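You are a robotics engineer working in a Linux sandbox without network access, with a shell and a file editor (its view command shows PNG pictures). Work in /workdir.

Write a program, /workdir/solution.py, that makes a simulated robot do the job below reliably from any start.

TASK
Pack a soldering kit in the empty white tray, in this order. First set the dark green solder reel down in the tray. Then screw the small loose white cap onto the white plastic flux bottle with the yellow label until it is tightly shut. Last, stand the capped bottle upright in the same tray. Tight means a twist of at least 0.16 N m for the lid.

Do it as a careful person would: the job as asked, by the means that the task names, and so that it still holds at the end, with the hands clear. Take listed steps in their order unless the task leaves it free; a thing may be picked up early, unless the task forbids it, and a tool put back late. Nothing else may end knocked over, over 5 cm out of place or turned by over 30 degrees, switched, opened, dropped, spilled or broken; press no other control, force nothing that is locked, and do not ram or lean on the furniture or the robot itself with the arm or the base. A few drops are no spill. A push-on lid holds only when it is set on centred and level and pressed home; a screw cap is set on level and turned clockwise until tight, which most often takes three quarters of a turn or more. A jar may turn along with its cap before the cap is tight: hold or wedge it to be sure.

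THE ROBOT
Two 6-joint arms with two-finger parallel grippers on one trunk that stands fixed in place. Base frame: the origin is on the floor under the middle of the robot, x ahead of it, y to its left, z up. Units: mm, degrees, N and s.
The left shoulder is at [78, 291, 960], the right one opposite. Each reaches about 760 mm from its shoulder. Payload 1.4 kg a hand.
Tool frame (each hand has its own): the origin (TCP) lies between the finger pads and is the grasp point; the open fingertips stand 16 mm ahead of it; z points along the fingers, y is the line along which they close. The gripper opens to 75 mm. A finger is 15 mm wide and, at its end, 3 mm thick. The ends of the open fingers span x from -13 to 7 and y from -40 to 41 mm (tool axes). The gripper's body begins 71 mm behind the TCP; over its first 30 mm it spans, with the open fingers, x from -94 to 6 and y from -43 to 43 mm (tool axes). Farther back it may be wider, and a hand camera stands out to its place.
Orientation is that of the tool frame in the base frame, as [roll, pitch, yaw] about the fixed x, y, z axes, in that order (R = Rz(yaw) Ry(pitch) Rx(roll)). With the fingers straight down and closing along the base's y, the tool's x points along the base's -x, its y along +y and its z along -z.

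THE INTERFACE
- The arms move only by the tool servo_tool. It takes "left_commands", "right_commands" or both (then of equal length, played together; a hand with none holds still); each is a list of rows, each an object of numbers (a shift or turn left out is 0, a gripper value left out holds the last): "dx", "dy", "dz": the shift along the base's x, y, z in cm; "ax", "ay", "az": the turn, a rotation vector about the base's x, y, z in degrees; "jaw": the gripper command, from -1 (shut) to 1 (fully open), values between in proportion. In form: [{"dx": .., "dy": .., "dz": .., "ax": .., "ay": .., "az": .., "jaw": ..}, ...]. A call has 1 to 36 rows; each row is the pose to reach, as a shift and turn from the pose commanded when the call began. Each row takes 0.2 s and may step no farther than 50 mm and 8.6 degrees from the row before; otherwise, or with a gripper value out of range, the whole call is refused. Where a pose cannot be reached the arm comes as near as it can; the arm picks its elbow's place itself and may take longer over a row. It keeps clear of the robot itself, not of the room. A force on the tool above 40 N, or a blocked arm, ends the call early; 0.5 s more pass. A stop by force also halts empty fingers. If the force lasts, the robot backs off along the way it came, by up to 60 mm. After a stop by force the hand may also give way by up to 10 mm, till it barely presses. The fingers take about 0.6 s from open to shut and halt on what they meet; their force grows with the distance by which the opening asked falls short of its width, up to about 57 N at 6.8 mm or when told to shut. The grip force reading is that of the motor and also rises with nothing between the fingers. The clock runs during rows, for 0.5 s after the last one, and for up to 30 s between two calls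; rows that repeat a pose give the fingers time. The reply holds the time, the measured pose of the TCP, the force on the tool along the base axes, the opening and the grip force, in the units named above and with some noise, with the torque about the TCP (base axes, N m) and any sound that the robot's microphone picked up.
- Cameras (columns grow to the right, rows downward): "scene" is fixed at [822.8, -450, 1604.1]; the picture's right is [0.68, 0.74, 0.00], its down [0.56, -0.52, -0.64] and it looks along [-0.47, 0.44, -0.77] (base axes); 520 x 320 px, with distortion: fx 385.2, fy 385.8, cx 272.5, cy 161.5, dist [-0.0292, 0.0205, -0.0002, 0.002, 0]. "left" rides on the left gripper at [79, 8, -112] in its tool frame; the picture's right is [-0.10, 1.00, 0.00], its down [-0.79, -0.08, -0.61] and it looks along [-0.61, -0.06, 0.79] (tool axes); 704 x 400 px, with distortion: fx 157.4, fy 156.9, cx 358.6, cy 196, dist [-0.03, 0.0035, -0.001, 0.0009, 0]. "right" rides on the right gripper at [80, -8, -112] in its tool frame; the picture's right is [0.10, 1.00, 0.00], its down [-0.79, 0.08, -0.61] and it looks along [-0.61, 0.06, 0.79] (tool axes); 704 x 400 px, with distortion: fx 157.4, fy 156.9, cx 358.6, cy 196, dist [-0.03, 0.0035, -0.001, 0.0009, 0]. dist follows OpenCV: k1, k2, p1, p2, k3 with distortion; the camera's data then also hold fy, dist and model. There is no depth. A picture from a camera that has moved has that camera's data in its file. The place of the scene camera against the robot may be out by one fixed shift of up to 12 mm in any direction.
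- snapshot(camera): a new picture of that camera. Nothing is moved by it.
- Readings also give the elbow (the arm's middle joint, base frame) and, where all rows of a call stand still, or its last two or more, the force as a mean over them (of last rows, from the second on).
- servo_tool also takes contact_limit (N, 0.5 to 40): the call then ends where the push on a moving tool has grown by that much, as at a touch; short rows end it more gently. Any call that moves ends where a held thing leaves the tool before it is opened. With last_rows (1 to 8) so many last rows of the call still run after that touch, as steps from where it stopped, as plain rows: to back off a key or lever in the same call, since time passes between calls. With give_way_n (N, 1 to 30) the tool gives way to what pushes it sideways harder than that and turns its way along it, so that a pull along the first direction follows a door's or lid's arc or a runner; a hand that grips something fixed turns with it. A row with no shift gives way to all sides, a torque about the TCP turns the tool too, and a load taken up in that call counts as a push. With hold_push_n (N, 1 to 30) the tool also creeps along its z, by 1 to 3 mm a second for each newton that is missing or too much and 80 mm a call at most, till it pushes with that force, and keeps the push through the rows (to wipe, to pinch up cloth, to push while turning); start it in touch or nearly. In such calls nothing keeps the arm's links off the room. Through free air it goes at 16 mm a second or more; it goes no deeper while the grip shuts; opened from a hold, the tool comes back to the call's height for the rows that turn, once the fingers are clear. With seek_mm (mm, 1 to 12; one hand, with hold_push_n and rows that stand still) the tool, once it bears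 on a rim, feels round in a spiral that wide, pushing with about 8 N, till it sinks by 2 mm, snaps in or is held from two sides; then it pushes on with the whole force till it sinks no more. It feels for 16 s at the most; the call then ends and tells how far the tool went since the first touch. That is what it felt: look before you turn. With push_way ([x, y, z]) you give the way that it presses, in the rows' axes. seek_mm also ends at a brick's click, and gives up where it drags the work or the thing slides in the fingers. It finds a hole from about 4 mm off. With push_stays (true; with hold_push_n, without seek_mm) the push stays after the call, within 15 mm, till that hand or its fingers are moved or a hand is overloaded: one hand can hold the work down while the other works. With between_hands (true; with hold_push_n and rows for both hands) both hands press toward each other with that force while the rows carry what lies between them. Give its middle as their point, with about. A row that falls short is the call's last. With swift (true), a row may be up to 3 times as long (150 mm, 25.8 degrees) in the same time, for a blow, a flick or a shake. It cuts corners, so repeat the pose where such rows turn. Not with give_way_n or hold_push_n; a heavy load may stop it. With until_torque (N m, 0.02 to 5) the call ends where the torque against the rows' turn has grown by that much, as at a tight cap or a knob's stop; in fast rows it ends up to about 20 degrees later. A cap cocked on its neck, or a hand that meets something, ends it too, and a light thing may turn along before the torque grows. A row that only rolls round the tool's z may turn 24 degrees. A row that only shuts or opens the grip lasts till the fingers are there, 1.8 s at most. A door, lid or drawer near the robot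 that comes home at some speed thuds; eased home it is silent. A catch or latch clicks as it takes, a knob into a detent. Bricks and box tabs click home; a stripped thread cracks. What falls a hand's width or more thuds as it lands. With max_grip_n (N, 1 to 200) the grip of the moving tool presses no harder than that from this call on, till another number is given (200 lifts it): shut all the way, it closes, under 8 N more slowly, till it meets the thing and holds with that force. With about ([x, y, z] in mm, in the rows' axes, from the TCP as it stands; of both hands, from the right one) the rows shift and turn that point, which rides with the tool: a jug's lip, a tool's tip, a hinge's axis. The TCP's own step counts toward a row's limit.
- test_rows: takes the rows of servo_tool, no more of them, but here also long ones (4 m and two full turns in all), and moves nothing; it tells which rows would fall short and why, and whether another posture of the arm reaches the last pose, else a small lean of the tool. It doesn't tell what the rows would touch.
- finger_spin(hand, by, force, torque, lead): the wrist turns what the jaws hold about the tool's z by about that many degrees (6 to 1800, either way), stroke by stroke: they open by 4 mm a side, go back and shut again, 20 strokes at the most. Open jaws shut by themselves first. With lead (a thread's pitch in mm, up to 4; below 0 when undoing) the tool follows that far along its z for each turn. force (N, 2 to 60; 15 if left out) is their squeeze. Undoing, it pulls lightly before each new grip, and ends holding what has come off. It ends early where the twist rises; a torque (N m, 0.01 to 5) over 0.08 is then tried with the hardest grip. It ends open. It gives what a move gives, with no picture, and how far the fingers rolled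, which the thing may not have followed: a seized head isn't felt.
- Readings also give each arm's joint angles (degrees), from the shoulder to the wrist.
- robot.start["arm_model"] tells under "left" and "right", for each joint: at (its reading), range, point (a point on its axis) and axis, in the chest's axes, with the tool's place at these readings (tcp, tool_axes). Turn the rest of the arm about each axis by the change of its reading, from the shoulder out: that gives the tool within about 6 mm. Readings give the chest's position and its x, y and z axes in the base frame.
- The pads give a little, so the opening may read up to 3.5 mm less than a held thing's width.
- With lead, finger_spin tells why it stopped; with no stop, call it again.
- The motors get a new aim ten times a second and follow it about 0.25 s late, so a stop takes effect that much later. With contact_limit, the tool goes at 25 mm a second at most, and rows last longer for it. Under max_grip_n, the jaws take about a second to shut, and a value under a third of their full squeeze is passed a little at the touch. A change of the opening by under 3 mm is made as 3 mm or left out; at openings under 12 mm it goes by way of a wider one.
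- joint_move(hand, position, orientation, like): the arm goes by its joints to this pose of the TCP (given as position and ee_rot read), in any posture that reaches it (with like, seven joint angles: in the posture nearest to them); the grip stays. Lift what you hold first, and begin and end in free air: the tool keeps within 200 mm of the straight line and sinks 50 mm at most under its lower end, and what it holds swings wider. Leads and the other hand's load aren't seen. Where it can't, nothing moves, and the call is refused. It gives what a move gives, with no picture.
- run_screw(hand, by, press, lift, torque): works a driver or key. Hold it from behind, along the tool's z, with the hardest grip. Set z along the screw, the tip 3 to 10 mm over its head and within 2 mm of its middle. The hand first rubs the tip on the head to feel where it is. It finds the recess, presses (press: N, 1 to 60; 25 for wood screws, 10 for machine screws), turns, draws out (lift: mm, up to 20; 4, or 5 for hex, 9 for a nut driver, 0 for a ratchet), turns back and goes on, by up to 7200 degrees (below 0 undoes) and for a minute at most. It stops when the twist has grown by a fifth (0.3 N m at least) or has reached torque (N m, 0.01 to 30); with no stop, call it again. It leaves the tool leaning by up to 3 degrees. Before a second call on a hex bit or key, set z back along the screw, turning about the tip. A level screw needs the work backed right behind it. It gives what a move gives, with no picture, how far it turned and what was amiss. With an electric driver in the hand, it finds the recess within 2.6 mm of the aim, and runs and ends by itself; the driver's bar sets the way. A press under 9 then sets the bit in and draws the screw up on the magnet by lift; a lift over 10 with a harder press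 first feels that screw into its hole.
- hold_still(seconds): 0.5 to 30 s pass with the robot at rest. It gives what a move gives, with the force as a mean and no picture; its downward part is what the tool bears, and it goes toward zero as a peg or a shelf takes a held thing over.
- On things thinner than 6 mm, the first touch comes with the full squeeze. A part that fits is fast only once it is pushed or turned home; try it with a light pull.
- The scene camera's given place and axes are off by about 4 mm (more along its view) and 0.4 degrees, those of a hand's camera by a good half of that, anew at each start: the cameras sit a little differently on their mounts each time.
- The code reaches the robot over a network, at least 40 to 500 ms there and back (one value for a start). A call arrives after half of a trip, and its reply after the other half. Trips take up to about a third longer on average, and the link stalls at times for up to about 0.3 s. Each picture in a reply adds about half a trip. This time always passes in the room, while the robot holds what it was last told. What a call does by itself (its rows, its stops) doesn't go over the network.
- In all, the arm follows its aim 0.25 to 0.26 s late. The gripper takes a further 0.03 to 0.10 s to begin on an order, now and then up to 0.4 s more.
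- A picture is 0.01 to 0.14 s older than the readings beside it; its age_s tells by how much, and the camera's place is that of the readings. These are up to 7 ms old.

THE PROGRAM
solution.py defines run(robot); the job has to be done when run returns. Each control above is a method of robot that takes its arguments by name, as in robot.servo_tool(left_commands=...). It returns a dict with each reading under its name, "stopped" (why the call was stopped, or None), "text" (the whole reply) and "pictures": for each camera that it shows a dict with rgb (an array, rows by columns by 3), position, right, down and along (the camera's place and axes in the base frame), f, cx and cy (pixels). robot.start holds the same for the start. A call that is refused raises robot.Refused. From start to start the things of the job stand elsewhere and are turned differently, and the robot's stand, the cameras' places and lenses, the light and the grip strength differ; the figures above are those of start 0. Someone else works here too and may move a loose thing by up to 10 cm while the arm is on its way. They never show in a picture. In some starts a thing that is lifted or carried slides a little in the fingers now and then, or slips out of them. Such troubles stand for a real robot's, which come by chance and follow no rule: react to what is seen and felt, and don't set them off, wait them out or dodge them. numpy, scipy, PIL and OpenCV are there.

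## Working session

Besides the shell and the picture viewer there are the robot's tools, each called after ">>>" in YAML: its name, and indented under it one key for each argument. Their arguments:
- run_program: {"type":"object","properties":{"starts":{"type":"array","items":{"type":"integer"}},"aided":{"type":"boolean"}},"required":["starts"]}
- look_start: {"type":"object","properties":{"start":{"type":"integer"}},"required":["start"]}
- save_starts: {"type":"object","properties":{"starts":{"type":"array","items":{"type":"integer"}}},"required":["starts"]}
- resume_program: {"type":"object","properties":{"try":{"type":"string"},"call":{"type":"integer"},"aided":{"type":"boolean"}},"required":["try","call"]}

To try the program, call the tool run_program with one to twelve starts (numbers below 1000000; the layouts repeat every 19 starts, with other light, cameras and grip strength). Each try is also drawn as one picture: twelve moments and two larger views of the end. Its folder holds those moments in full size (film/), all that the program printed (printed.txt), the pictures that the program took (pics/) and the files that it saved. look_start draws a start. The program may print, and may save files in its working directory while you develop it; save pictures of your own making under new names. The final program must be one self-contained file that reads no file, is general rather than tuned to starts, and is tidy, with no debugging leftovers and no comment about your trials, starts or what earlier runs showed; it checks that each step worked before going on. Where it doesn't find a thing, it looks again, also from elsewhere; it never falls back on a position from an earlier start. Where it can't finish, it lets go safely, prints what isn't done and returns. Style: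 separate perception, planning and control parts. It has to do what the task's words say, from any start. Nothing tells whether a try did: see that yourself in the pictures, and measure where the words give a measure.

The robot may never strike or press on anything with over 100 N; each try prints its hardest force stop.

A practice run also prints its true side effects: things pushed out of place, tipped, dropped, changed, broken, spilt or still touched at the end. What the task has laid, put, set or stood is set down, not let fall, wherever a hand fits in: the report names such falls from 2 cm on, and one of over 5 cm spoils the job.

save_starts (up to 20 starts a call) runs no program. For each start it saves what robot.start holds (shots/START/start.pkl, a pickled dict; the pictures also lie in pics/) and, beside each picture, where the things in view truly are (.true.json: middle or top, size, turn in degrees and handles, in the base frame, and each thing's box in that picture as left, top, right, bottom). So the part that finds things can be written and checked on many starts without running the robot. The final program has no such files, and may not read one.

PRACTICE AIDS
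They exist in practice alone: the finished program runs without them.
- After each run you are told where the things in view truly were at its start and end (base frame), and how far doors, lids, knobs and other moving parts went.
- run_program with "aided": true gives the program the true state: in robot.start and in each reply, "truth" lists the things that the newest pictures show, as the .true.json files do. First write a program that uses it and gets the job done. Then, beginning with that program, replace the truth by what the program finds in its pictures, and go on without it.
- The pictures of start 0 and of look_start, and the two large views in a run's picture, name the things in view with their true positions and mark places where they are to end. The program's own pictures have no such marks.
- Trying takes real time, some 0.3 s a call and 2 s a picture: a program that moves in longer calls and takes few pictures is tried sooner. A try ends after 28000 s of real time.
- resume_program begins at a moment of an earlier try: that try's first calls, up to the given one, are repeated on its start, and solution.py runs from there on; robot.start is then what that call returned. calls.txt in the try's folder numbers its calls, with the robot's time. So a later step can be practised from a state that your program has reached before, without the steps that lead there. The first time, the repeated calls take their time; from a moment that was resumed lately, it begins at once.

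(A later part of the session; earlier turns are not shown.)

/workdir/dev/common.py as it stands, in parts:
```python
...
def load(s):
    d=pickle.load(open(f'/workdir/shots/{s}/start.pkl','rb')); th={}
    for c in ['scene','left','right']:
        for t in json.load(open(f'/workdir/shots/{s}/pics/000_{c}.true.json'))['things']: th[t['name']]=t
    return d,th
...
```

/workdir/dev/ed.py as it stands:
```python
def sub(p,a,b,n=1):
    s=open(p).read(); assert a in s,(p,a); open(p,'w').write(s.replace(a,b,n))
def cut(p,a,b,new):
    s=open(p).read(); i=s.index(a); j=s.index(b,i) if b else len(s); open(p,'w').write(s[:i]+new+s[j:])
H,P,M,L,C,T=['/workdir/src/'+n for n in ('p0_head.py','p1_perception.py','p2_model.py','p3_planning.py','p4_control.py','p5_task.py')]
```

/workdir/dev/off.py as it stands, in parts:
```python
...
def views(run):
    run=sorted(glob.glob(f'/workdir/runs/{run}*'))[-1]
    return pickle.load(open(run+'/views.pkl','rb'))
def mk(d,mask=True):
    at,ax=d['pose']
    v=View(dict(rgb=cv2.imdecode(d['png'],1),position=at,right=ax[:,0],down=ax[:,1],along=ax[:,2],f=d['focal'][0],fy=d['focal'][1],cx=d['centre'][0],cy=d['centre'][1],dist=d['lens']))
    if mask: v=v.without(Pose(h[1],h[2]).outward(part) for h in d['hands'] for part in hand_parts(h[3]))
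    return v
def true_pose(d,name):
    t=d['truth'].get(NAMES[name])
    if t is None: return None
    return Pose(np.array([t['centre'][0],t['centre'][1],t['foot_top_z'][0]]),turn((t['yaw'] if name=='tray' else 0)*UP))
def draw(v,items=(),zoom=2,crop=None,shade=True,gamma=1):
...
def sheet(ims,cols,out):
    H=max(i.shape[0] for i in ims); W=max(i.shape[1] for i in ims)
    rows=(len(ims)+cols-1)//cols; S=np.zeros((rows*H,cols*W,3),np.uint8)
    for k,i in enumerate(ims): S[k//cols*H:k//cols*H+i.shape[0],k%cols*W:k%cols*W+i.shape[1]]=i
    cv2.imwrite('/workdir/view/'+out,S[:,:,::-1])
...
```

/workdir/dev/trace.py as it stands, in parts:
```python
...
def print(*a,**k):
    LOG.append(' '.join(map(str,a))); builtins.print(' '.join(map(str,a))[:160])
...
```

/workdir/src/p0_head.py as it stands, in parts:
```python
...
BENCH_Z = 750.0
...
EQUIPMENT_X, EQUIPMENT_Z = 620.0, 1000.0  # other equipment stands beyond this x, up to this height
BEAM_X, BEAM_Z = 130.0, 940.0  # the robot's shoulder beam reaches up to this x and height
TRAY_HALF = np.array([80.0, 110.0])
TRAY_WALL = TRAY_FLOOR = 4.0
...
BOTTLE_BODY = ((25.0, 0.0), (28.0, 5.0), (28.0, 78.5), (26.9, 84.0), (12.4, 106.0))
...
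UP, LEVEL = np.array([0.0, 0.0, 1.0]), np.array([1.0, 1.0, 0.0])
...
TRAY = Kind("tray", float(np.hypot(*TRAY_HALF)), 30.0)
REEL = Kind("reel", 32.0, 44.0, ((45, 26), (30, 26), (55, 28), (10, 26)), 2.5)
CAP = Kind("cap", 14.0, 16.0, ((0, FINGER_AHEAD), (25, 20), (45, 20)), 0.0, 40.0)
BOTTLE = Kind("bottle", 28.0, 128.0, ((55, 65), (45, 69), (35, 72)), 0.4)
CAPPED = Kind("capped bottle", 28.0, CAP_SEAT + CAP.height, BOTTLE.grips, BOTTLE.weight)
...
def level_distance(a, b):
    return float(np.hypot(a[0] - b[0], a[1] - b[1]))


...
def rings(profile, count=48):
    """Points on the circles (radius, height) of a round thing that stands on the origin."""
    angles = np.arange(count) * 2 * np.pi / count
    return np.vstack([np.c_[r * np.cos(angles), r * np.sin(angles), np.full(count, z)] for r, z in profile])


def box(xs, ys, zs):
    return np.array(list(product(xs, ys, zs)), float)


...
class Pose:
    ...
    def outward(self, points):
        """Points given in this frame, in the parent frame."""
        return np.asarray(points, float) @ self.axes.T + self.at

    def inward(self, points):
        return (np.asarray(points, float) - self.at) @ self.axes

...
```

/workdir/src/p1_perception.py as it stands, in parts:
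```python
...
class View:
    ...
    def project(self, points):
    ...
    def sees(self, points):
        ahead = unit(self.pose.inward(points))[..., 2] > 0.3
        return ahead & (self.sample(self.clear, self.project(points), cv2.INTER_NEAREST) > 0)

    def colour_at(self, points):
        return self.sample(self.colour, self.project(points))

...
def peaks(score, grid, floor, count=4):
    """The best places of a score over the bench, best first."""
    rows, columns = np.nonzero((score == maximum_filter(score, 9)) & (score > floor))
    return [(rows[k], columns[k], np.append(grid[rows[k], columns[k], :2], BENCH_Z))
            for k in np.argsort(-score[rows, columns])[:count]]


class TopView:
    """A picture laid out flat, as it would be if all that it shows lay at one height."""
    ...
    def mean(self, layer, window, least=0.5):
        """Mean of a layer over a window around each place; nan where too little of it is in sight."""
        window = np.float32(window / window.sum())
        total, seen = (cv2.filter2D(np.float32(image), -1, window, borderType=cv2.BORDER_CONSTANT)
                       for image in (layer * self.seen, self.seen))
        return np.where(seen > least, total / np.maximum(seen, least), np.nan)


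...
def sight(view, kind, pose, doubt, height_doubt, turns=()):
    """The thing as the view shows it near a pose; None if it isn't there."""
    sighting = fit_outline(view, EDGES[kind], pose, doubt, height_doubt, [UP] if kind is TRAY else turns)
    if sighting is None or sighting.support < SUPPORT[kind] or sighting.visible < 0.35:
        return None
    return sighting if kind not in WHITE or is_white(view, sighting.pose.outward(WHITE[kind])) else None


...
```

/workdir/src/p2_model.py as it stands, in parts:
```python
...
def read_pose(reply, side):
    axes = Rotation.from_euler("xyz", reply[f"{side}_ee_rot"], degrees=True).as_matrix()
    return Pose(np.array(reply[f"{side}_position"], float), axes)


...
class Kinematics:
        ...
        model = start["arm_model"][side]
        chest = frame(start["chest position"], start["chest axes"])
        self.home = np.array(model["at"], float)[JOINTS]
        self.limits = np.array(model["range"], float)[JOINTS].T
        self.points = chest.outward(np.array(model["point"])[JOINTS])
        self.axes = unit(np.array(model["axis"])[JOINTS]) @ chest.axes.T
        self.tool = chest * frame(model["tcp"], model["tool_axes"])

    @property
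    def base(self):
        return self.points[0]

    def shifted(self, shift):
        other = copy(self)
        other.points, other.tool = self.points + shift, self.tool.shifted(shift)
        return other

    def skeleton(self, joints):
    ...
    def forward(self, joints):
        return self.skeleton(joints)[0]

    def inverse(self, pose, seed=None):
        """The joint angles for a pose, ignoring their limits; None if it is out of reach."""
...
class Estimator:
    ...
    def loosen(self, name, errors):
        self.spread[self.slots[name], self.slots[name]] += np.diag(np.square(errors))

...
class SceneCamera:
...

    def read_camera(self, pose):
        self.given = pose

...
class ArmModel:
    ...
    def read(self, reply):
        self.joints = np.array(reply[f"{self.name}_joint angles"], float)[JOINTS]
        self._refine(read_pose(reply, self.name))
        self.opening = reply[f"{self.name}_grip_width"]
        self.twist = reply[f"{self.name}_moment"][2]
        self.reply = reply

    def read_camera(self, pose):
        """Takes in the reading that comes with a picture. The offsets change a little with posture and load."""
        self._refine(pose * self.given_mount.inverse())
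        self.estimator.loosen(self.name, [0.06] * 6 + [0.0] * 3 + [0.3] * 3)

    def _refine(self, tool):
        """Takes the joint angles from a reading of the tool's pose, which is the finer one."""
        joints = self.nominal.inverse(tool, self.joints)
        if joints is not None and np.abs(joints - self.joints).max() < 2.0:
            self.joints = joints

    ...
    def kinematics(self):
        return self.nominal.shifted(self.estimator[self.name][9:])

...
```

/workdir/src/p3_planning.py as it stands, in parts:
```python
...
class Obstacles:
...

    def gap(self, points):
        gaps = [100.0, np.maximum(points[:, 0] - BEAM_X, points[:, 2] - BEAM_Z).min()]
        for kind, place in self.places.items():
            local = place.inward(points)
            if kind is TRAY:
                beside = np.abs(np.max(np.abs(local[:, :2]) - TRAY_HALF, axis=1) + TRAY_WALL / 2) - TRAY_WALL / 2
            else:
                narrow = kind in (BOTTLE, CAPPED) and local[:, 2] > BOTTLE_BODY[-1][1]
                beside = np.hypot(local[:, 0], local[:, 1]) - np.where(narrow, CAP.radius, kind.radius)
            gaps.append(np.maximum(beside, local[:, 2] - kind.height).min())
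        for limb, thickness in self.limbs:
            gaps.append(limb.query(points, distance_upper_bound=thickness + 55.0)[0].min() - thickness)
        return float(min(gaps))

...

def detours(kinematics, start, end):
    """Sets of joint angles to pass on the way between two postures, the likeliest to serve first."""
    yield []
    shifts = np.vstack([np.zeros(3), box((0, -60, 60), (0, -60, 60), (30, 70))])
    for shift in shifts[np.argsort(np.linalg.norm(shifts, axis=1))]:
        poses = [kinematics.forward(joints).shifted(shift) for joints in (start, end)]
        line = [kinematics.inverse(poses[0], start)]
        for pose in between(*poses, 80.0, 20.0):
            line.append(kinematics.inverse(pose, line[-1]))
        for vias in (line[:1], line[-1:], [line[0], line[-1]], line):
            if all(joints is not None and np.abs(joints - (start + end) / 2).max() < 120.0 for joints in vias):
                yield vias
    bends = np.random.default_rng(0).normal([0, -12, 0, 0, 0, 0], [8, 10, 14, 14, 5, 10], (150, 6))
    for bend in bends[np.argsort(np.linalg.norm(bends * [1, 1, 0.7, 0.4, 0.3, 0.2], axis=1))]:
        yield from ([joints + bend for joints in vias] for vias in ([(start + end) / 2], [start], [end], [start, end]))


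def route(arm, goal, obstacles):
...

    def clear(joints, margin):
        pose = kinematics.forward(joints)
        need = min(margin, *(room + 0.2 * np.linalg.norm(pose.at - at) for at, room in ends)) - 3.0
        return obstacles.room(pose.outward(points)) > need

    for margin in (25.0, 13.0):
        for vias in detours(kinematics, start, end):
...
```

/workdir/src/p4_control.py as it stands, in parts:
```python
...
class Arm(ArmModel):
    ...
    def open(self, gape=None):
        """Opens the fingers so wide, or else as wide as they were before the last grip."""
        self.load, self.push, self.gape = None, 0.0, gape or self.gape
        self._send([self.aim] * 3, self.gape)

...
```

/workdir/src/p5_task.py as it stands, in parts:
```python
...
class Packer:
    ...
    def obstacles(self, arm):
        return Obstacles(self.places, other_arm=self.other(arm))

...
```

```bash
cd /workdir && cat dev/t_rand.py dev/t_plan.py dev/sum.py; cat show.sh; head -30 runs/030_start37/calls.txt
```

```text
src=open('/workdir/dev/t_plan.py').read()
src=src.replace("for n in range(19):\n    st,pl=layout(n);","for n in range(int(sys.argv[1]),int(sys.argv[2])):\n    st,pl,sh=rand(n);").replace("sh=[float(x) for x in sys.argv[1:3]] or [0,0]","pass")
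src=src.replace("if __name__=='__main__':",'''def rand(n):
    g=np.random.default_rng(n); st,pl=layout(n%19); edge=front_edge(View(st['pictures']['scene'])); dx=edge-316
    while True:
        U=g.uniform
        q={TRAY:Pose(np.array([U(385,510)+dx,U(-190,20),750]),turn(U(0,180)*UP)),REEL:Pose(np.array([U(355,620)+dx,U(-490,-190),750])),
           BOTTLE:Pose(np.array([U(370,500)+dx,U(40,210),750])),CAP:Pose(np.array([U(370,520)+dx,U(160,280),750]))}
        ok=all(np.max(np.abs(q[TRAY].inward(q[k].at)[:2])-TRAY_HALF)>k.radius+20 for k in (REEL,BOTTLE,CAP)) and level_distance(q[BOTTLE].at,q[CAP].at)>65
        if ok: break
    sh=g.normal(0,9,2); print('#',n,*[np.int32(v.at[:2]) for v in q.values()],round(heading(q[TRAY].axes[:,0])),sh.round(),end=' ')
    return st,q,sh
if __name__=='__main__':''')
src=src.replace("p.take=fake_take; p.take_cap()","p.take=fake_take\n    try: p.take_cap()\n    except Setback as e: o.append(str(e))")
exec(src)
exec(open('/workdir/dev/off.py').read())
import json,time
class Fake:
    def __init__(s,st): s.start=st
def layout(n):
    st=pickle.load(open(f'/workdir/shots/{n}/start.pkl','rb'))
    T={}
    for f in glob.glob(f'/workdir/shots/{n}/**/*.true.json',recursive=True):
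        j=json.load(open(f))
        for t in (j if isinstance(j,list) else j.get('things',[])): T[t['name']]=t
    d=dict(truth=T); return st,{KINDS[k]:true_pose(d,k) for k in ('tray','reel','cap','bottle')}
def el(arm,pose): 
    j=arm.kinematics.inverse(pose); return None if j is None else round(j[2])
def entry(p,at,az):
    L,R=p.arms; t=time.time(); keep=p.places.pop(BOTTLE); cap=p.places.pop(CAP); o=''
    L.load=grip_on(CAPPED,*BY_CAP,at); L.joints=L.kinematics.inverse(L.load.hand_for(at,az+30)); L.opening=26
    R.joints=R.kinematics.inverse(p.lookouts(R)[-1]); R.opening=75
    try: r=route(R,hold_way(at+HOLD_LIFT*UP,az)[0],p.obstacles(R)); o+=f"in{len(r)} z{max(R.kinematics.forward(j).at[2] for j in r):.0f}"
    except Setback: o+='NOWAY'
    R.joints=R.kinematics.inverse(hold_way(at+HOLD_LIFT*UP,az)[0]); L.joints=L.kinematics.inverse(L.load.hand_for(at+28*UP,az)); L.load=None; L.opening=44; p.places[CAPPED]=keep
    try: o+=f" out{len(route(R,p.lookouts(R)[-1],p.obstacles(R)))}"
    except Setback: o+=' NOWAY'
    p.places.pop(CAPPED); p.places[BOTTLE]=keep; p.places[CAP]=cap
    return o+f' {time.time()-t:.1f}s'
if __name__=='__main__':
  sh=[float(x) for x in sys.argv[1:3]] or [0,0]
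  for n in range(19):
    st,pl=layout(n); p=Packer(Fake(st)); p.places.update(pl); L,R=p.arms; o=[n]; E=p.tracker.estimator
    for a,x in zip(p.arms,sh): E.state[E.slots[a.name].start+9]=x; E.state[E.slots[a.name].start+3]=x/4.2
    p.edge=front_edge(View(st['pictures']['scene']))
    def tr(kind,spots):
        c=plan_transfer(p.arms,kind,spots,p.places)
        if c is None: o.append(f'{kind.name}: NONE'); return
        arm,load,az=c
        for s in spots:
            a2=grip_azimuth(arm,load,s,Obstacles(p.places,[kind]))
            if a2 is not None: break
        o.append(f'{kind.name[:4]} {arm.name[0]} t{load.tilt:.0f} sw{az-arm.heading_to(load.origin):.0f}/{a2-arm.heading_to(s):.0f} el{el(arm,load.hand_for(load.origin,az))}/{el(arm,load.hand_for(s,a2))} |')
        p.places[kind]=Pose(np.array(s))
    tr(REEL,tray_spots(REEL,p.places))
    def fake_transfer(kind,spots): b=p.places[kind].at; tr(kind,spots()); o.append(f'moved {level_distance(b,p.places[kind].at):.0f} |')
    p.transfer=fake_transfer
    try: p.make_capping_room(BOTTLE)
    except Setback as e: o.append(str(e))
    at=p.places[BOTTLE].at; az=plan_capping(L,R,at,p.places,1.5,7)
    cap=grip_on(CAP,*CAP.grips[0],at)
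    if az is not None: o.append(f'gap {min(Obstacles(p.places,[BOTTLE,CAP]).gap(b.outward(hand_points(75))) for b in hold_way(at+HOLD_LIFT*UP,az)):.0f} {entry(p,at,az)} hold sw{az-R.heading_to(at):.0f} el{el(R,hold_way(at+30*UP,az)[-1])} screw el{[el(L,cap.hand_for(at+117*UP,L.heading_to(at)+s)) for s in (85,0,-35)]} |')
    def fake_take(kind,plan):
        c=plan(); o.append('cap NONE' if c is None else f'cap sw{c[2]-L.heading_to(c[1].origin):.0f} el{el(L,c[1].hand_for(c[1].origin,c[2]))} |')
    p.take=fake_take; p.take_cap()
    p.places[CAPPED]=p.places.pop(BOTTLE); p.places.pop(CAP)
    tr(CAPPED,tray_spots(CAPPED,p.places))
    print(*o)
import sys,glob,re
for r in sorted(glob.glob(f'/workdir/runs/{sys.argv[1]}*'),key=lambda s:(s.split('_start')[0],int(s.split('start')[-1]))):
    L=open(r+'/trace.txt').read().split('\n'); print('==',r.split('/')[-1],'looks',sum(' look ' in l for l in L),'seat tries',sum(bool(re.search(r' cap \[.* (7\d|6[3-9])\.\] Mz',l)) for l in L)+1)
    for l in L:
        if re.search(r'While|Not done|Traceback|Error|  \* call|  ! call|packed|tight:',l): print('  ',re.sub(r'\.0(?=[,\]])','',re.sub(' +',' ',l))[:int(sys.argv[2]) if len(sys.argv)>2 else 170])
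#!/bin/bash
# show.sh run-prefix start [cols]
cd /workdir; cat runs/$1_start$2/trace.txt | sed 's/  */ /g; s/\.0,/,/g; s/\.0\]/]/g; s/\[ /[/g; s/ 0\. \]/]/g; s/capped bottle/capped/g; s/ sag \[.*//' | cut -c1-${3:-170}
1 3.5 s servo_tool
2 3.7 s snapshot
3 7.5 s servo_tool
4 7.6 s snapshot
5 10.2 s servo_tool
6 10.4 s snapshot
7 16.1 s servo_tool
8 16.3 s snapshot
9 20.0 s servo_tool
10 20.2 s snapshot
11 22.4 s servo_tool
12 22.6 s snapshot
13 24.0 s servo_tool
14 30.7 s servo_tool
15 30.9 s snapshot
16 33.1 s servo_tool
17 34.8 s servo_tool
18 36.1 s servo_tool
19 37.0 s servo_tool
20 37.2 s snapshot
21 44.3 s servo_tool
22 44.5 s snapshot
23 45.9 s servo_tool
24 50.6 s servo_tool
25 50.8 s snapshot
26 52.5 s servo_tool
27 53.4 s servo_tool
28 54.7 s servo_tool
29 56.4 s servo_tool
30 56.5 s snapshot
```

```bash
cd /workdir && cat > /tmp/e1.py <<'EOF'
exec(open('/workdir/dev/ed.py').read())
# A
sub(M,'''        self._refine(read_pose(reply, self.name))
''','''        finer = self.nominal.inverse(read_pose(reply, self.name), self.joints)  # the pose is read more finely
        if finer is not None and np.abs(finer - self.joints).max() < 2.0:
            self.joints = finer
''')
cut(M,'''    def read_camera(self, pose):
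        """Takes in the reading''','''    @property
    def offsets''','''    def read_camera(self, _):
        """The offsets change a little with posture and load, and so from picture to picture."""
        self.estimator.loosen(self.name, [0.06] * 6 + [0.0] * 3 + [0.3] * 3)

''')
# B
cut(L,'    def gap(self, points):','def detours','''    def gaps(self, points):
        """How near the points come to each obstacle."""
        gaps = [np.maximum(points[:, 0] - BEAM_X, points[:, 2] - BEAM_Z).min()]
        for kind, place in self.places.items():
            local = place.inward(points)
            if kind is TRAY:
                beside = np.abs(np.max(np.abs(local[:, :2]) - TRAY_HALF, axis=1) + TRAY_WALL / 2) - TRAY_WALL / 2
            else:
                narrow = kind in (BOTTLE, CAPPED) and local[:, 2] > BOTTLE_BODY[-1][1]
                beside = np.hypot(local[:, 0], local[:, 1]) - np.where(narrow, CAP.radius, kind.radius)
            gaps.append(np.maximum(beside, local[:, 2] - kind.height).min())
        for limb, thickness in self.limbs:
            gaps.append(limb.query(points, distance_upper_bound=thickness + 55.0)[0].min() - thickness)
        return np.minimum(gaps, 100.0)

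    def gap(self, points):
        return float(self.gaps(points).min())

    def room(self, points):
        """Like gaps, but also to the bench and to the equipment at its back."""
        equipment = np.maximum(EQUIPMENT_X - points[:, 0], points[:, 2] - EQUIPMENT_Z)
        return np.r_[self.gaps(points), points[:, 2].min() - BENCH_Z, equipment.min()]


''')
sub(L,'''    def clear(joints, margin):
        pose = kinematics.forward(joints)
        need = min(margin, *(room + 0.2 * np.linalg.norm(pose.at - at) for at, room in ends)) - 3.0
        return obstacles.room(pose.outward(points)) > need
''','''    def clear(joints, margin):
        """Whether each obstacle is that far off; near either end of the way, no nearer than it is there."""
        pose = kinematics.forward(joints)
        need = np.minimum(*(room + 0.2 * np.linalg.norm(pose.at - at) for at, room in ends))
        return np.all(obstacles.room(pose.outward(points)) > np.minimum(need, margin) - 3.0)
''')
sub(H,"return np.array(list(product(xs, ys, zs)), float)","return np.array(list(product(xs, ys, zs)), float).reshape(-1, 3)")
EOF
python3 /tmp/e1.py; sed -n 1,60p dev/batch.py; ls /tmp/*.py | head -50
```

```text
"""batch fit of the true arm offsets, from recorded views and true places"""
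exec(open('/workdir/dev/off.py').read())
import json
from scipy.optimize import least_squares
def rawpic(run,d):
    j=json.load(open(d['file'])); j['rgb']=cv2.imdecode(d['png'],1); return j
def load_views(run):
    V=pickle.load(open(run+'/views.pkl','rb')); F=[f for f in sorted(glob.glob(run+'/pics/*.json'),key=lambda f:int(f.split('/')[-1].split('_')[0])) if '/000_' not in f and 'true' not in f]
    k=0
    for d in V:
        if d['n']==0: d['file']=f"{run}/pics/000_{d['cam']}.json"
        else: d['file']=F[k]; k+=1; assert d['cam'] in d['file']
    return V
def collect(run):
    n=int(run.split('start')[-1]); st=pickle.load(open(f'/workdir/shots/{n}/start.pkl','rb'))
    V=load_views(run); out={}
    for side in ('left','right'):
        K=Kinematics(st,side); mount=read_pose(st,side).inverse()*View(st['pictures'][side]).pose; obs=[]
        for d in V:
            if d['cam']!=side: continue
            tool=View(rawpic(run,d)).pose*mount.inverse()
            j=K.inverse(tool,[heading(tool.at-K.base),40,85,30,90,0])
            if j is None: continue
            v=mk(d); held=[h[4][0] for h in d['hands'] if h[4]]; L=[]
            for name in d['kinds']:
                if name in held or name=='tray' or (held and name in('cap','bottle','capped bottle') and 'capped bottle' in held): continue
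                t=true_pose(d,name)
                if t is None or name not in d['places']: continue
                g=Pose(d['places'][name][0])
                if level_distance(g.at,t.at)>30: continue
                s=sight(v,KINDS[name],g,8,3)
                if s and s.support>0.75 and s.visible>0.5: L.append((t.at,s.pose.at-v.pose.at,s.spread))
            r=room_turn(v,1.0)
            if r: obs.append((j,v.pose.axes,L))
        out[side]=(K,mount,obs)
    return out
def fit(K,mount,obs,prior):
    def res(x,parts=False):
        A,B=[],[]
        for j,ax,L in obs:
            c=K.forward(j+x[:6])*mount.shifted(x[6:9]); A.append(turn_vector(ax@c.axes.T)/0.3)
            for t,rel,S in L:
                N=2*S+np.eye(3)*(1+(0.004*np.linalg.norm(rel))**2); B.append(np.linalg.solve(np.linalg.cholesky(N),t-c.at-rel))
        if parts: return np.array(A)*0.3,np.array(B)
        return np.r_[np.ravel(A),np.ravel(B),x/prior]
    x=least_squares(res,np.zeros(9),loss='soft_l1').x; A,B=res(x,True)
    return x,A.std(0),np.sqrt((B**2).mean(0)),len(obs),len(B)
if __name__=='__main__':
    X=[]
    for run in sorted(glob.glob('/workdir/runs/01[67]*')+glob.glob('/workdir/runs/024*')):
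        for side,(K,m,obs) in collect(run).items():
            x,a,b,n,k=fit(K,m,obs,np.r_[[3]*6,[3]*3]); X.append(x); print(run[-10:],side[0],x,'rot',a,'pos(sig)',b,n,k)
    print(np.sqrt((np.array(X)**2).mean(0)))
/tmp/a.py
/tmp/e.py
/tmp/e1.py
/tmp/n2.py
/tmp/pk.py
/tmp/r.py
```

```bash
cd /workdir && cat > /tmp/d1.py <<'EOF'
exec(open('/workdir/dev/off.py').read())
ims=[]
for run in ['030_start37','030_start36','030_start40','028_start25']:
    V=views(run)
    for i in (0,2,6,7,9,10):
        d=V[i]; v=mk(d); t=true_pose(d,'reel')
        if t is None: continue
        c=v.project(t.at+22*UP); s=v.focal[0]/v.pose.inward(t.at)[2]
        h=max(8,55*s); im=draw(v,zoom=100/h,crop=(c,h),shade=False)
        ims.append(cv2.resize(im,(200,200)))
sheet(ims,6,'a.png')
EOF
python3 /tmp/d1.py
```

```text
(no output)
```

View /workdir/view/a.png

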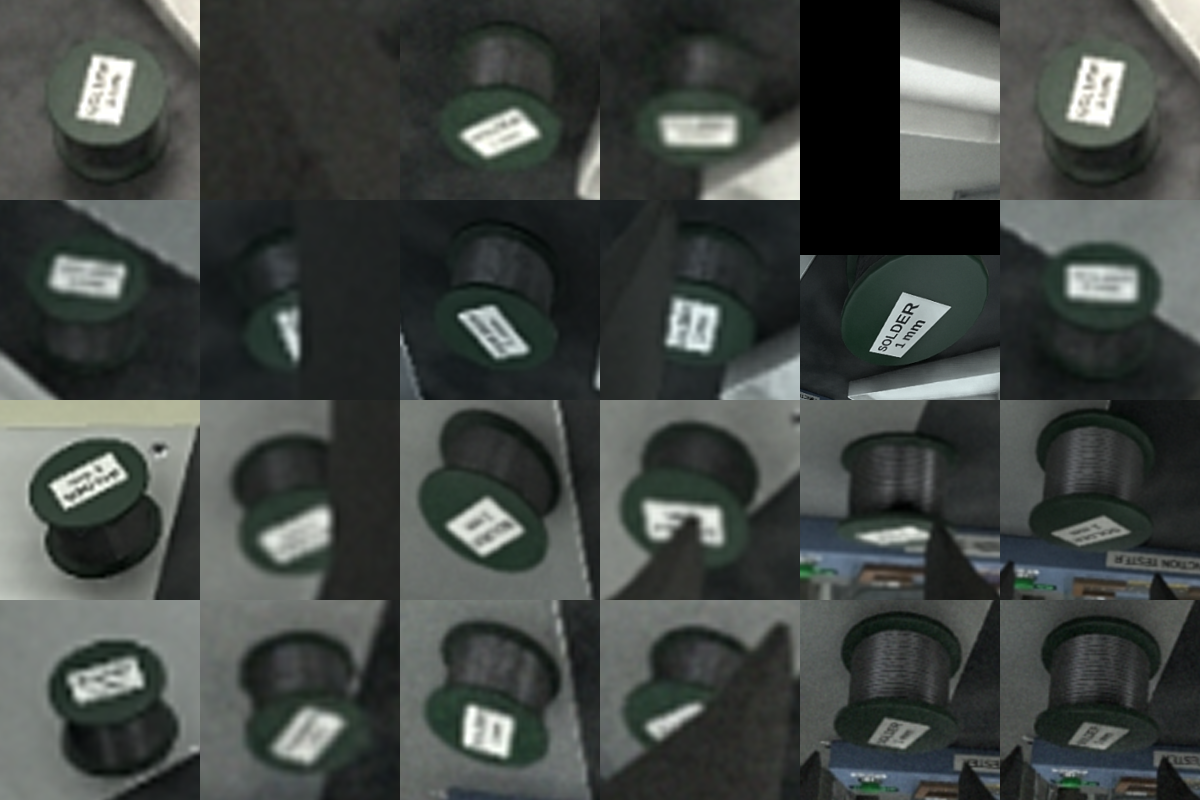

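```bash
cd /workdir && cat > /tmp/d2.py <<'EOF'
exec(open('/workdir/dev/off.py').read())
from multiprocessing import Pool
cv2.setNumThreads(1)
RIM=rings([(25.0,44.0),(28.0,44.0)],24); LAB=rings([(3.0,44.0),(8.0,44.0)],8)
def feats(v,s):
    p=s.pose.outward(RIM); c=v.colour_at(p)[v.sees(p)]
    q=s.pose.outward(LAB); l=v.colour_at(q)[v.sees(q)]
    if len(c)<4: return [np.nan]*6
    g=c[:,1]/(c[:,0]+15); y=c[:,2]/(c[:,0]+15); lb=np.log(c[:,0]+15)
    even=np.mean((np.abs(lb-np.median(lb))<0.25)&(np.abs(g-np.median(g))<0.1)&(np.abs(y-np.median(y))<0.1))
    return [np.median(g),np.median(y),np.median(c[:,0]),even,(np.log(np.mean(l[:,0])+15)-np.median(lb)) if len(l) else np.nan,np.percentile(g,20)]
def gs(view):
    top = TopView(view, BENCH_Z + REEL.height, 3.0)
    radius = np.hypot(*top.offsets(40))
    rim = (radius > 21) & (radius < 29)
    green = top.mean(np.clip(top.green / (top.bright + 15), -0.1, 0.18), rim)
    label = top.mean(np.log(top.bright + 10), radius < 11) - top.mean(np.log(top.bright + 10), rim)
    sc=np.nan_to_num(np.maximum(green, 0) * np.clip(label, 0, 1.2))
    return [(Pose(at),sc[i,j]) for i, j, at in peaks(sc, top.grid, 0.01,10)]
def one(run):
    V=pickle.load(open(run+'/views.pkl','rb')); o=[]
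    for i,d in enumerate(V):
        if i>14 and i%4: continue
        t=true_pose(d,'reel')
        if t is None or d['truth']['solder reel']['tilt']>5: continue
        v=mk(d); held=any(h[4] and h[4][0]=='reel' for h in d['hands'])
        G=gs(v); rank=[(k,sc) for k,(g,sc) in enumerate(G) if level_distance(g.at,t.at)<20]
        s=sight(v,REEL,t,8,3 if i>2 else 6)
        if s and level_distance(s.pose.at,t.at)<20: o.append((run[-11:],i,d['cam'],1+held,s.support,s.visible,*feats(v,s),*(rank[0] if rank else (-1,0)),v.focal[0]*32/np.linalg.norm(t.at-v.pose.at)))
        for k,(g,sc) in enumerate(G):
            if level_distance(g.at,t.at)>50:
                s=sight(v,REEL,g,6,3)
                if s: o.append((run[-11:],i,d['cam'],0,s.support,s.visible,*feats(v,s),k,sc,v.focal[0]*32/np.linalg.norm(g.at-v.pose.at)))
    return o
if __name__=='__main__':
    runs=sorted(glob.glob('/workdir/runs/02[78]*')+glob.glob('/workdir/runs/030*'))
    with Pool(2) as p: O=sum(p.map(one,runs),[])
    pickle.dump(O,open('/tmp/reel.pkl','wb'))
    A=np.array([o[3:] for o in O],float); print('cls support visible g y bright even label g20 rank score size')
    for c in (0,1,2):
        B=A[A[:,0]==c]; print(c,len(B)); print(np.nanpercentile(B[:,1:],[0,1,5,25,50,75,95,99,100],axis=0))
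EOF
time OMP_NUM_THREADS=1 python3 /tmp/d2.py
```

```text
cls support visible g y bright even label g20 rank score size
0 520
[[  0.45   0.39  -0.18  -0.67   7.37   0.    -0.73  -0.2    0.     0.01   4.45]
 [  0.45   0.46  -0.03  -0.32  16.53   0.    -0.52  -0.17   0.     0.01   5.27]
 [  0.45   0.56  -0.01  -0.12  23.89   0.04  -0.3   -0.11   0.     0.01   5.58]
 [  0.46   0.8    0.01  -0.02  34.43   0.15   0.02  -0.02   2.     0.02   6.92]
 [  0.48   1.     0.04   0.01  55.36   0.35   0.19  -0.     4.     0.04   9.48]
 [  0.51   1.     0.1    0.04  88.19   0.6    0.43   0.02   6.     0.05  12.1 ]
 [  0.56   1.     0.21   0.1  138.21   0.85   0.73   0.07   9.     0.08  17.22]
 [  0.61   1.     0.27   0.18 171.83   1.     0.97   0.13   9.     0.1   22.53]
 [  0.67   1.     0.53   0.49 191.74   1.     1.16   0.34   9.     0.11  24.71]]
1 422
[[  0.45   0.36  -0.03  -0.21  34.38   0.15  -0.57  -0.12  -1.     0.     5.33]
 [  0.46   0.44  -0.03  -0.13  35.44   0.21  -0.19  -0.04  -1.     0.     5.42]
 [  0.48   0.69  -0.    -0.04  38.93   0.56   0.12  -0.02  -1.     0.     6.33]
 [  0.62   1.     0.08   0.    47.61   0.83   0.84   0.05   0.     0.06  10.23]
 [  0.71   1.     0.12   0.01  56.47   0.95   0.97   0.08   0.     0.1   13.18]
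 [  0.79   1.     0.14   0.02  68.46   1.     1.08   0.11   0.     0.13  29.95]
 [  0.88   1.     0.18   0.04  89.03   1.     1.18   0.16   2.     0.18  34.52]
 [  0.92   1.     0.21   0.05 126.62   1.     1.2    0.18   4.79   0.2   35.85]
 [  0.95   1.     0.23   0.1  180.94   1.     1.22   0.2    9.     0.21  46.39]]
2 84
[[  0.46   0.7   -0.02  -0.13  20.01   0.24  -0.22  -0.1   -1.     0.    34.52]
 [  0.47   0.72  -0.01  -0.12  20.48   0.27  -0.21  -0.07  -1.     0.    34.62]
 [  0.48   0.74  -0.01  -0.12  22.78   0.37  -0.05  -0.04  -1.     0.    34.87]
 [  0.57   0.79   0.01  -0.03  36.32   0.54   0.06  -0.01  -1.     0.    35.29]
 [  0.65   0.81   0.02   0.    64.52   0.64   0.11   0.01   0.     0.02  35.53]
 [  0.74   0.84   0.05   0.01  83.84   0.73   0.21   0.02   2.     0.03  35.94]
 [  0.77   0.9    0.11   0.04 112.27   0.92   0.32   0.05   6.7    0.04  36.85]
 [  0.82   0.91   0.13   0.05 130.3    0.95   0.33   0.06   8.17   0.05  38.44]
 [  0.82   0.91   0.15   0.05 135.55   0.98   0.35   0.07   9.     0.05  38.44]]
real	0m53.132s
user	1m41.462s
sys	0m1.000s
```

```bash
cd /workdir && cat > /tmp/d3.py <<'EOF'
import pickle,numpy as np
np.set_printoptions(suppress=True,precision=2,linewidth=200)
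O=pickle.load(open('/tmp/reel.pkl','rb')); A=np.array([o[3:] for o in O],float)
ok=(A[:,3]>0.03)&(A[:,6]>0.65)&(A[:,7]>0.55)&(A[:,8]>0.0)
print('true failing'); 
for o,a,k in zip(O,A,ok):
    if a[0]==1 and not k and a[2]>0.7: print(o[:3],a[1:])
print('false passing')
for o,a,k in zip(O,A,ok):
    if a[0]==0 and k: print(o[:3],a[1:])
print('rank>3 or none')
for o,a,k in zip(O,A,ok):
    if a[0]==1 and k and a[2]>0.7 and (a[9]>3 or a[9]<0 or a[10]<0.025): print(o[:3],a[1:])
EOF
python3 /tmp/d3.py
```

```text
true failing
('027_start12', 9, 'right') [ 0.54  1.    0.04 -0.02 49.05  0.58  1.02  0.    0.    0.08 30.1 ]
('027_start12', 11, 'right') [  0.48   0.95  -0.03  -0.11 123.32   0.85   0.2   -0.04  -1.     0.    34.67]
('027_start15', 12, 'right') [  0.55   0.96  -0.02  -0.09 146.14   0.68  -0.45  -0.03  -1.     0.    35.9 ]
('027_start15', 20, 'left') [  0.59   1.     0.     0.02 132.59   0.17   0.06  -0.02   9.     0.03  15.51]
('027_start18', 11, 'right') [ 0.51  0.98 -0.01 -0.02 93.1   0.52  0.15 -0.12 -1.    0.   34.67]
('027_start18', 20, 'left') [ 0.52  1.   -0.02 -0.17 63.81  0.62  0.06 -0.04  9.    0.03 14.96]
('027_start21', 7, 'right') [ 0.65  0.87  0.14  0.01 41.02  1.     nan  0.11  0.    0.07 13.02]
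('027_start21', 11, 'right') [ 0.72  0.97 -0.01 -0.08 66.66  0.71  0.09 -0.02 -1.    0.   34.37]
('027_start32', 14, 'right') [ 0.5   0.97 -0.01 -0.02 80.45  0.56  0.16 -0.03 -1.    0.   34.29]
('027_start32', 44, 'scene') [ 0.48  1.    0.08  0.03 63.93  0.58  1.03  0.01  0.    0.06 14.89]
('027_start35', 10, 'right') [ 0.65  1.    0.07 -0.   53.07  0.65  0.77  0.05  1.    0.06 31.39]
('027_start35', 11, 'right') [  0.48   0.99  -0.02  -0.12 104.15   0.69  -0.18  -0.03  -1.     0.    34.95]
('027_start35', 20, 'left') [  0.46   1.     0.     0.01 180.94   0.69   0.03  -0.    -1.     0.    11.98]
('/027_start7', 20, 'left') [  0.46   1.     0.02   0.03 136.44   0.92  -0.2    0.02  -1.     0.    13.11]
('/027_start7', 60, 'left') [ 0.56  1.    0.12  0.02 74.62  0.65  0.93  0.08  1.    0.09 20.74]
('/027_start9', 11, 'right') [ 0.73  0.96 -0.01 -0.04 66.49  0.9   0.08 -0.02  4.    0.02 34.39]
('028_start20', 11, 'right') [ 0.72  0.96  0.05 -0.02 50.35  0.77  0.48  0.   -1.    0.   34.52]
('028_start20', 32, 'left') [ 0.48  1.    0.01 -0.03 84.31  0.54 -0.06 -0.01 -1.    0.   11.79]
('028_start22', 12, 'right') [  0.53   0.97  -0.03  -0.1  117.01   0.62  -0.16  -0.06  -1.     0.    34.99]
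('028_start22', 40, 'left') [  0.45   1.     0.02  -0.02 127.39   0.79   0.23   0.01  -1.     0.    12.37]
('028_start23', 11, 'right') [ 0.72  0.95  0.06  0.02 45.75  0.73  0.5   0.01  0.    0.03 35.67]
('028_start23', 32, 'left') [ 0.49  1.   -0.01 -0.14 79.37  0.33  0.27 -0.03 -1.    0.   14.41]
('028_start24', 11, 'right') [ 0.83  0.96  0.02 -0.05 59.77  0.65  0.53 -0.    2.    0.02 34.2 ]
('028_start24', 36, 'left') [ 0.53  1.    0.06  0.01 79.48  0.65  0.64  0.02  1.    0.04 22.19]
('028_start25', 11, 'right') [ 0.76  0.97  0.   -0.04 68.48  0.67  0.1  -0.01  8.    0.01 34.27]
('028_start25', 36, 'left') [ 0.56  1.    0.12  0.02 43.47  0.58  0.25  0.04 -1.    0.   11.37]
('028_start25', 40, 'left') [ 0.46  1.    0.13  0.01 46.82  0.54  0.99 -0.    0.    0.06 18.97]
('028_start26', 11, 'right') [ 0.47  0.99 -0.03 -0.21 62.82  0.62 -0.06 -0.04 -1.    0.   34.46]
('028_start26', 20, 'left') [  0.49   1.     0.02   0.03 114.27   0.92  -0.13   0.02  -1.     0.    13.3 ]
('028_start26', 48, 'left') [ 0.56  1.    0.12  0.01 83.99  0.15  0.36  0.09 -1.    0.   22.04]
('028_start28', 3, 'left') [ 0.57  1.    0.07 -0.03 67.03  0.38  0.98  0.03  0.    0.1   6.95]
('028_start28', 11, 'right') [ 0.77  0.96 -0.01 -0.02 80.    0.85  0.08 -0.01 -1.    0.   34.91]
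('028_start28', 48, 'left') [ 0.6   1.    0.03 -0.01 86.7   0.71  0.54  0.    5.    0.03 11.79]
('028_start29', 11, 'right') [ 0.85  0.97  0.05  0.01 55.38  0.6   0.45  0.02  1.    0.02 34.68]
('028_start29', 32, 'left') [ 0.48  1.    0.01 -0.12 86.19  0.35  0.16 -0.02 -1.    0.   12.  ]
('028_start30', 10, 'right') [ 0.61  1.    0.02  0.01 64.7   0.23  0.52 -0.    1.    0.05 31.55]
('028_start30', 11, 'right') [ 0.53  0.98 -0.01  0.01 80.56  0.52  0.23 -0.02 -1.    0.   34.86]
('028_start31', 11, 'right') [ 0.57  0.96 -0.03 -0.09 97.56  0.71  0.2  -0.04 -1.    0.   33.6 ]
('030_start30', 11, 'right') [ 0.64  0.95 -0.01  0.05 63.08  0.19  0.28 -0.02 -1.    0.   35.07]
('030_start33', 11, 'right') [  0.71   0.97  -0.01   0.02 123.13   0.38  -0.41  -0.02  -1.     0.    34.6 ]
('030_start34', 11, 'right') [ 0.7   0.97 -0.   -0.04 87.    0.77  0.16 -0.02 -1.    0.   35.23]
('030_start34', 20, 'left') [ 0.49  1.   -0.01 -0.13 88.48  0.48 -0.03 -0.04 -1.    0.   15.61]
('030_start36', 5, 'left') [ 0.46  1.    0.04 -0.01 47.25  0.58  0.66  0.    0.    0.06  6.  ]
('030_start36', 14, 'right') [ 0.66  0.96 -0.03 -0.15 90.82  0.56 -0.3  -0.04 -1.    0.   33.99]
('030_start38', 11, 'right') [  0.61   0.95  -0.03  -0.12 100.75   0.71   0.06  -0.04  -1.     0.    34.63]
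('030_start38', 32, 'left') [ 0.5   0.7   0.    0.1  69.05  1.     nan -0.   -1.    0.   13.46]
('030_start38', 36, 'left') [ 0.58  1.    0.07  0.02 94.31  0.21  0.62  0.01  1.    0.04 21.73]
('030_start39', 32, 'left') [ 0.53  1.    0.08  0.   63.77  0.44  0.28  0.03 -1.    0.   11.94]
('030_start40', 7, 'right') [ 0.75  0.86  0.16  0.01 51.21  1.     nan  0.14  0.    0.05 13.07]
('030_start40', 9, 'right') [ 0.63  0.88  0.1  -0.   62.72  0.65  0.98  0.02  0.    0.06 20.21]
('030_start40', 12, 'right') [ 0.66  0.96 -0.   -0.05 81.4   0.62  0.16 -0.02 -1.    0.   34.52]
('030_start40', 32, 'left') [ 0.45  1.    0.07  0.02 43.91  0.65 -0.04  0.05 -1.    0.   15.08]
('030_start41', 28, 'left') [ 0.48  1.    0.01 -0.05 94.68  0.29 -0.57 -0.03 -1.    0.   12.48]
('030_start42', 11, 'right') [ 0.84  0.96  0.04  0.02 56.26  0.67  0.43  0.01  0.    0.02 35.33]
('030_start42', 32, 'left') [ 0.49  1.   -0.01 -0.13 77.15  0.38  0.12 -0.02 -1.    0.   14.59]
('030_start42', 36, 'left') [ 0.55  1.    0.09  0.   76.28  0.17  0.41  0.    0.    0.05 22.17]
('030_start43', 11, 'right') [ 0.81  0.96  0.03 -0.02 52.55  0.73  0.5   0.    4.    0.02 34.73]
('030_start43', 32, 'left') [ 0.62  1.    0.04 -0.01 96.35  0.62  0.63  0.02 -1.    0.   12.62]
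('030_start44', 11, 'right') [ 0.8   0.95  0.01 -0.06 65.98  0.62  0.18 -0.01  4.    0.02 34.8 ]
('030_start44', 32, 'left') [ 0.54  1.    0.06  0.01 72.54  0.65  0.38  0.01 -1.    0.   11.36]
('030_start44', 36, 'left') [ 0.52  1.    0.1   0.02 46.99  0.52  0.96  0.    0.    0.05 18.73]
false passing
('027_start15', 13, 'right') [ 0.47  1.    0.14  0.05 62.17  0.88  0.64  0.12  3.    0.05  6.11]
('027_start18', 20, 'left') [ 0.49  1.    0.2   0.03 29.91  0.67  0.83  0.    0.    0.08 15.32]
('027_start35', 9, 'right') [ 0.45  1.    0.16  0.06 47.84  0.77  0.63  0.08  1.    0.07  8.19]
('/027_start7', 10, 'right') [ 0.45  1.    0.16  0.07 52.66  0.71  0.6   0.09  1.    0.09  7.62]
('028_start22', 40, 'left') [ 0.48  1.    0.22  0.06 52.92  0.79  0.66  0.1   0.    0.07 15.55]
('028_start23', 4, 'left') [ 0.5   0.57  0.04  0.07 27.99  0.82  1.02  0.02  4.    0.02  7.  ]
('028_start26', 11, 'right') [ 0.56  1.    0.21  0.04 31.31  0.67  0.65  0.01  0.    0.11  5.5 ]
('028_start26', 12, 'right') [ 0.52  1.    0.19  0.04 42.48  0.81  0.56  0.13  4.    0.09  5.52]
('030_start37', 28, 'left') [ 0.5   1.    0.2   0.06 47.68  0.73  0.67  0.03  0.    0.08 13.54]
('030_start38', 32, 'left') [ 0.49  1.    0.16  0.04 49.63  0.71  0.69  0.01  0.    0.08 13.88]
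rank>3 or none
('027_start12', 20, 'left') [ 0.8   1.    0.09  0.02 85.31  0.83  0.78  0.06 -1.    0.   17.01]
('/027_start9', 20, 'left') [ 0.73  1.    0.04 -0.01 81.24  0.71  0.7   0.02  7.    0.02 12.5 ]
('028_start20', 16, 'right') [ 0.78  1.    0.06 -0.   55.86  0.71  0.77  0.04  4.    0.05 30.78]
('028_start22', 28, 'left') [ 0.73  1.    0.12  0.02 90.15  0.96  0.87  0.07 -1.    0.   10.49]
('028_start22', 44, 'left') [ 0.81  1.    0.1   0.01 84.21  0.98  0.8   0.05 -1.    0.   24.81]
('028_start24', 32, 'left') [ 0.69  1.    0.04 -0.01 87.49  0.75  0.55  0.02 -1.    0.   12.89]
('028_start28', 20, 'left') [ 0.63  1.    0.05 -0.01 75.96  0.75  0.74  0.02 -1.    0.   12.43]
('028_start28', 28, 'left') [ 0.77  1.    0.09 -0.01 77.47  0.83  0.8   0.05 -1.    0.   10.07]
('028_start31', 20, 'left') [ 0.78  1.    0.09  0.02 84.89  0.88  0.85  0.05 -1.    0.   17.51]
('030_start30', 16, 'right') [ 0.85  1.    0.05  0.01 53.17  0.85  0.8   0.04  4.    0.06 31.5 ]
('030_start39', 11, 'right') [ 0.84  0.97  0.04 -0.02 60.85  0.69  0.56  0.   -1.    0.   34.14]
('030_start39', 36, 'left') [ 0.77  0.93  0.12  0.01 63.3   1.    0.91  0.1  -1.    0.   36.92]
('030_start40', 36, 'left') [ 0.69  0.87  0.12  0.01 58.65  1.    0.93  0.08 -1.    0.   38.93]
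('030_start43', 16, 'right') [ 0.86  1.    0.07  0.01 54.63  1.    0.76  0.05  4.    0.06 31.16]
('030_start43', 36, 'left') [ 0.9   1.    0.08  0.01 82.96  0.83  0.89  0.04 -1.    0.   23.  ]
```

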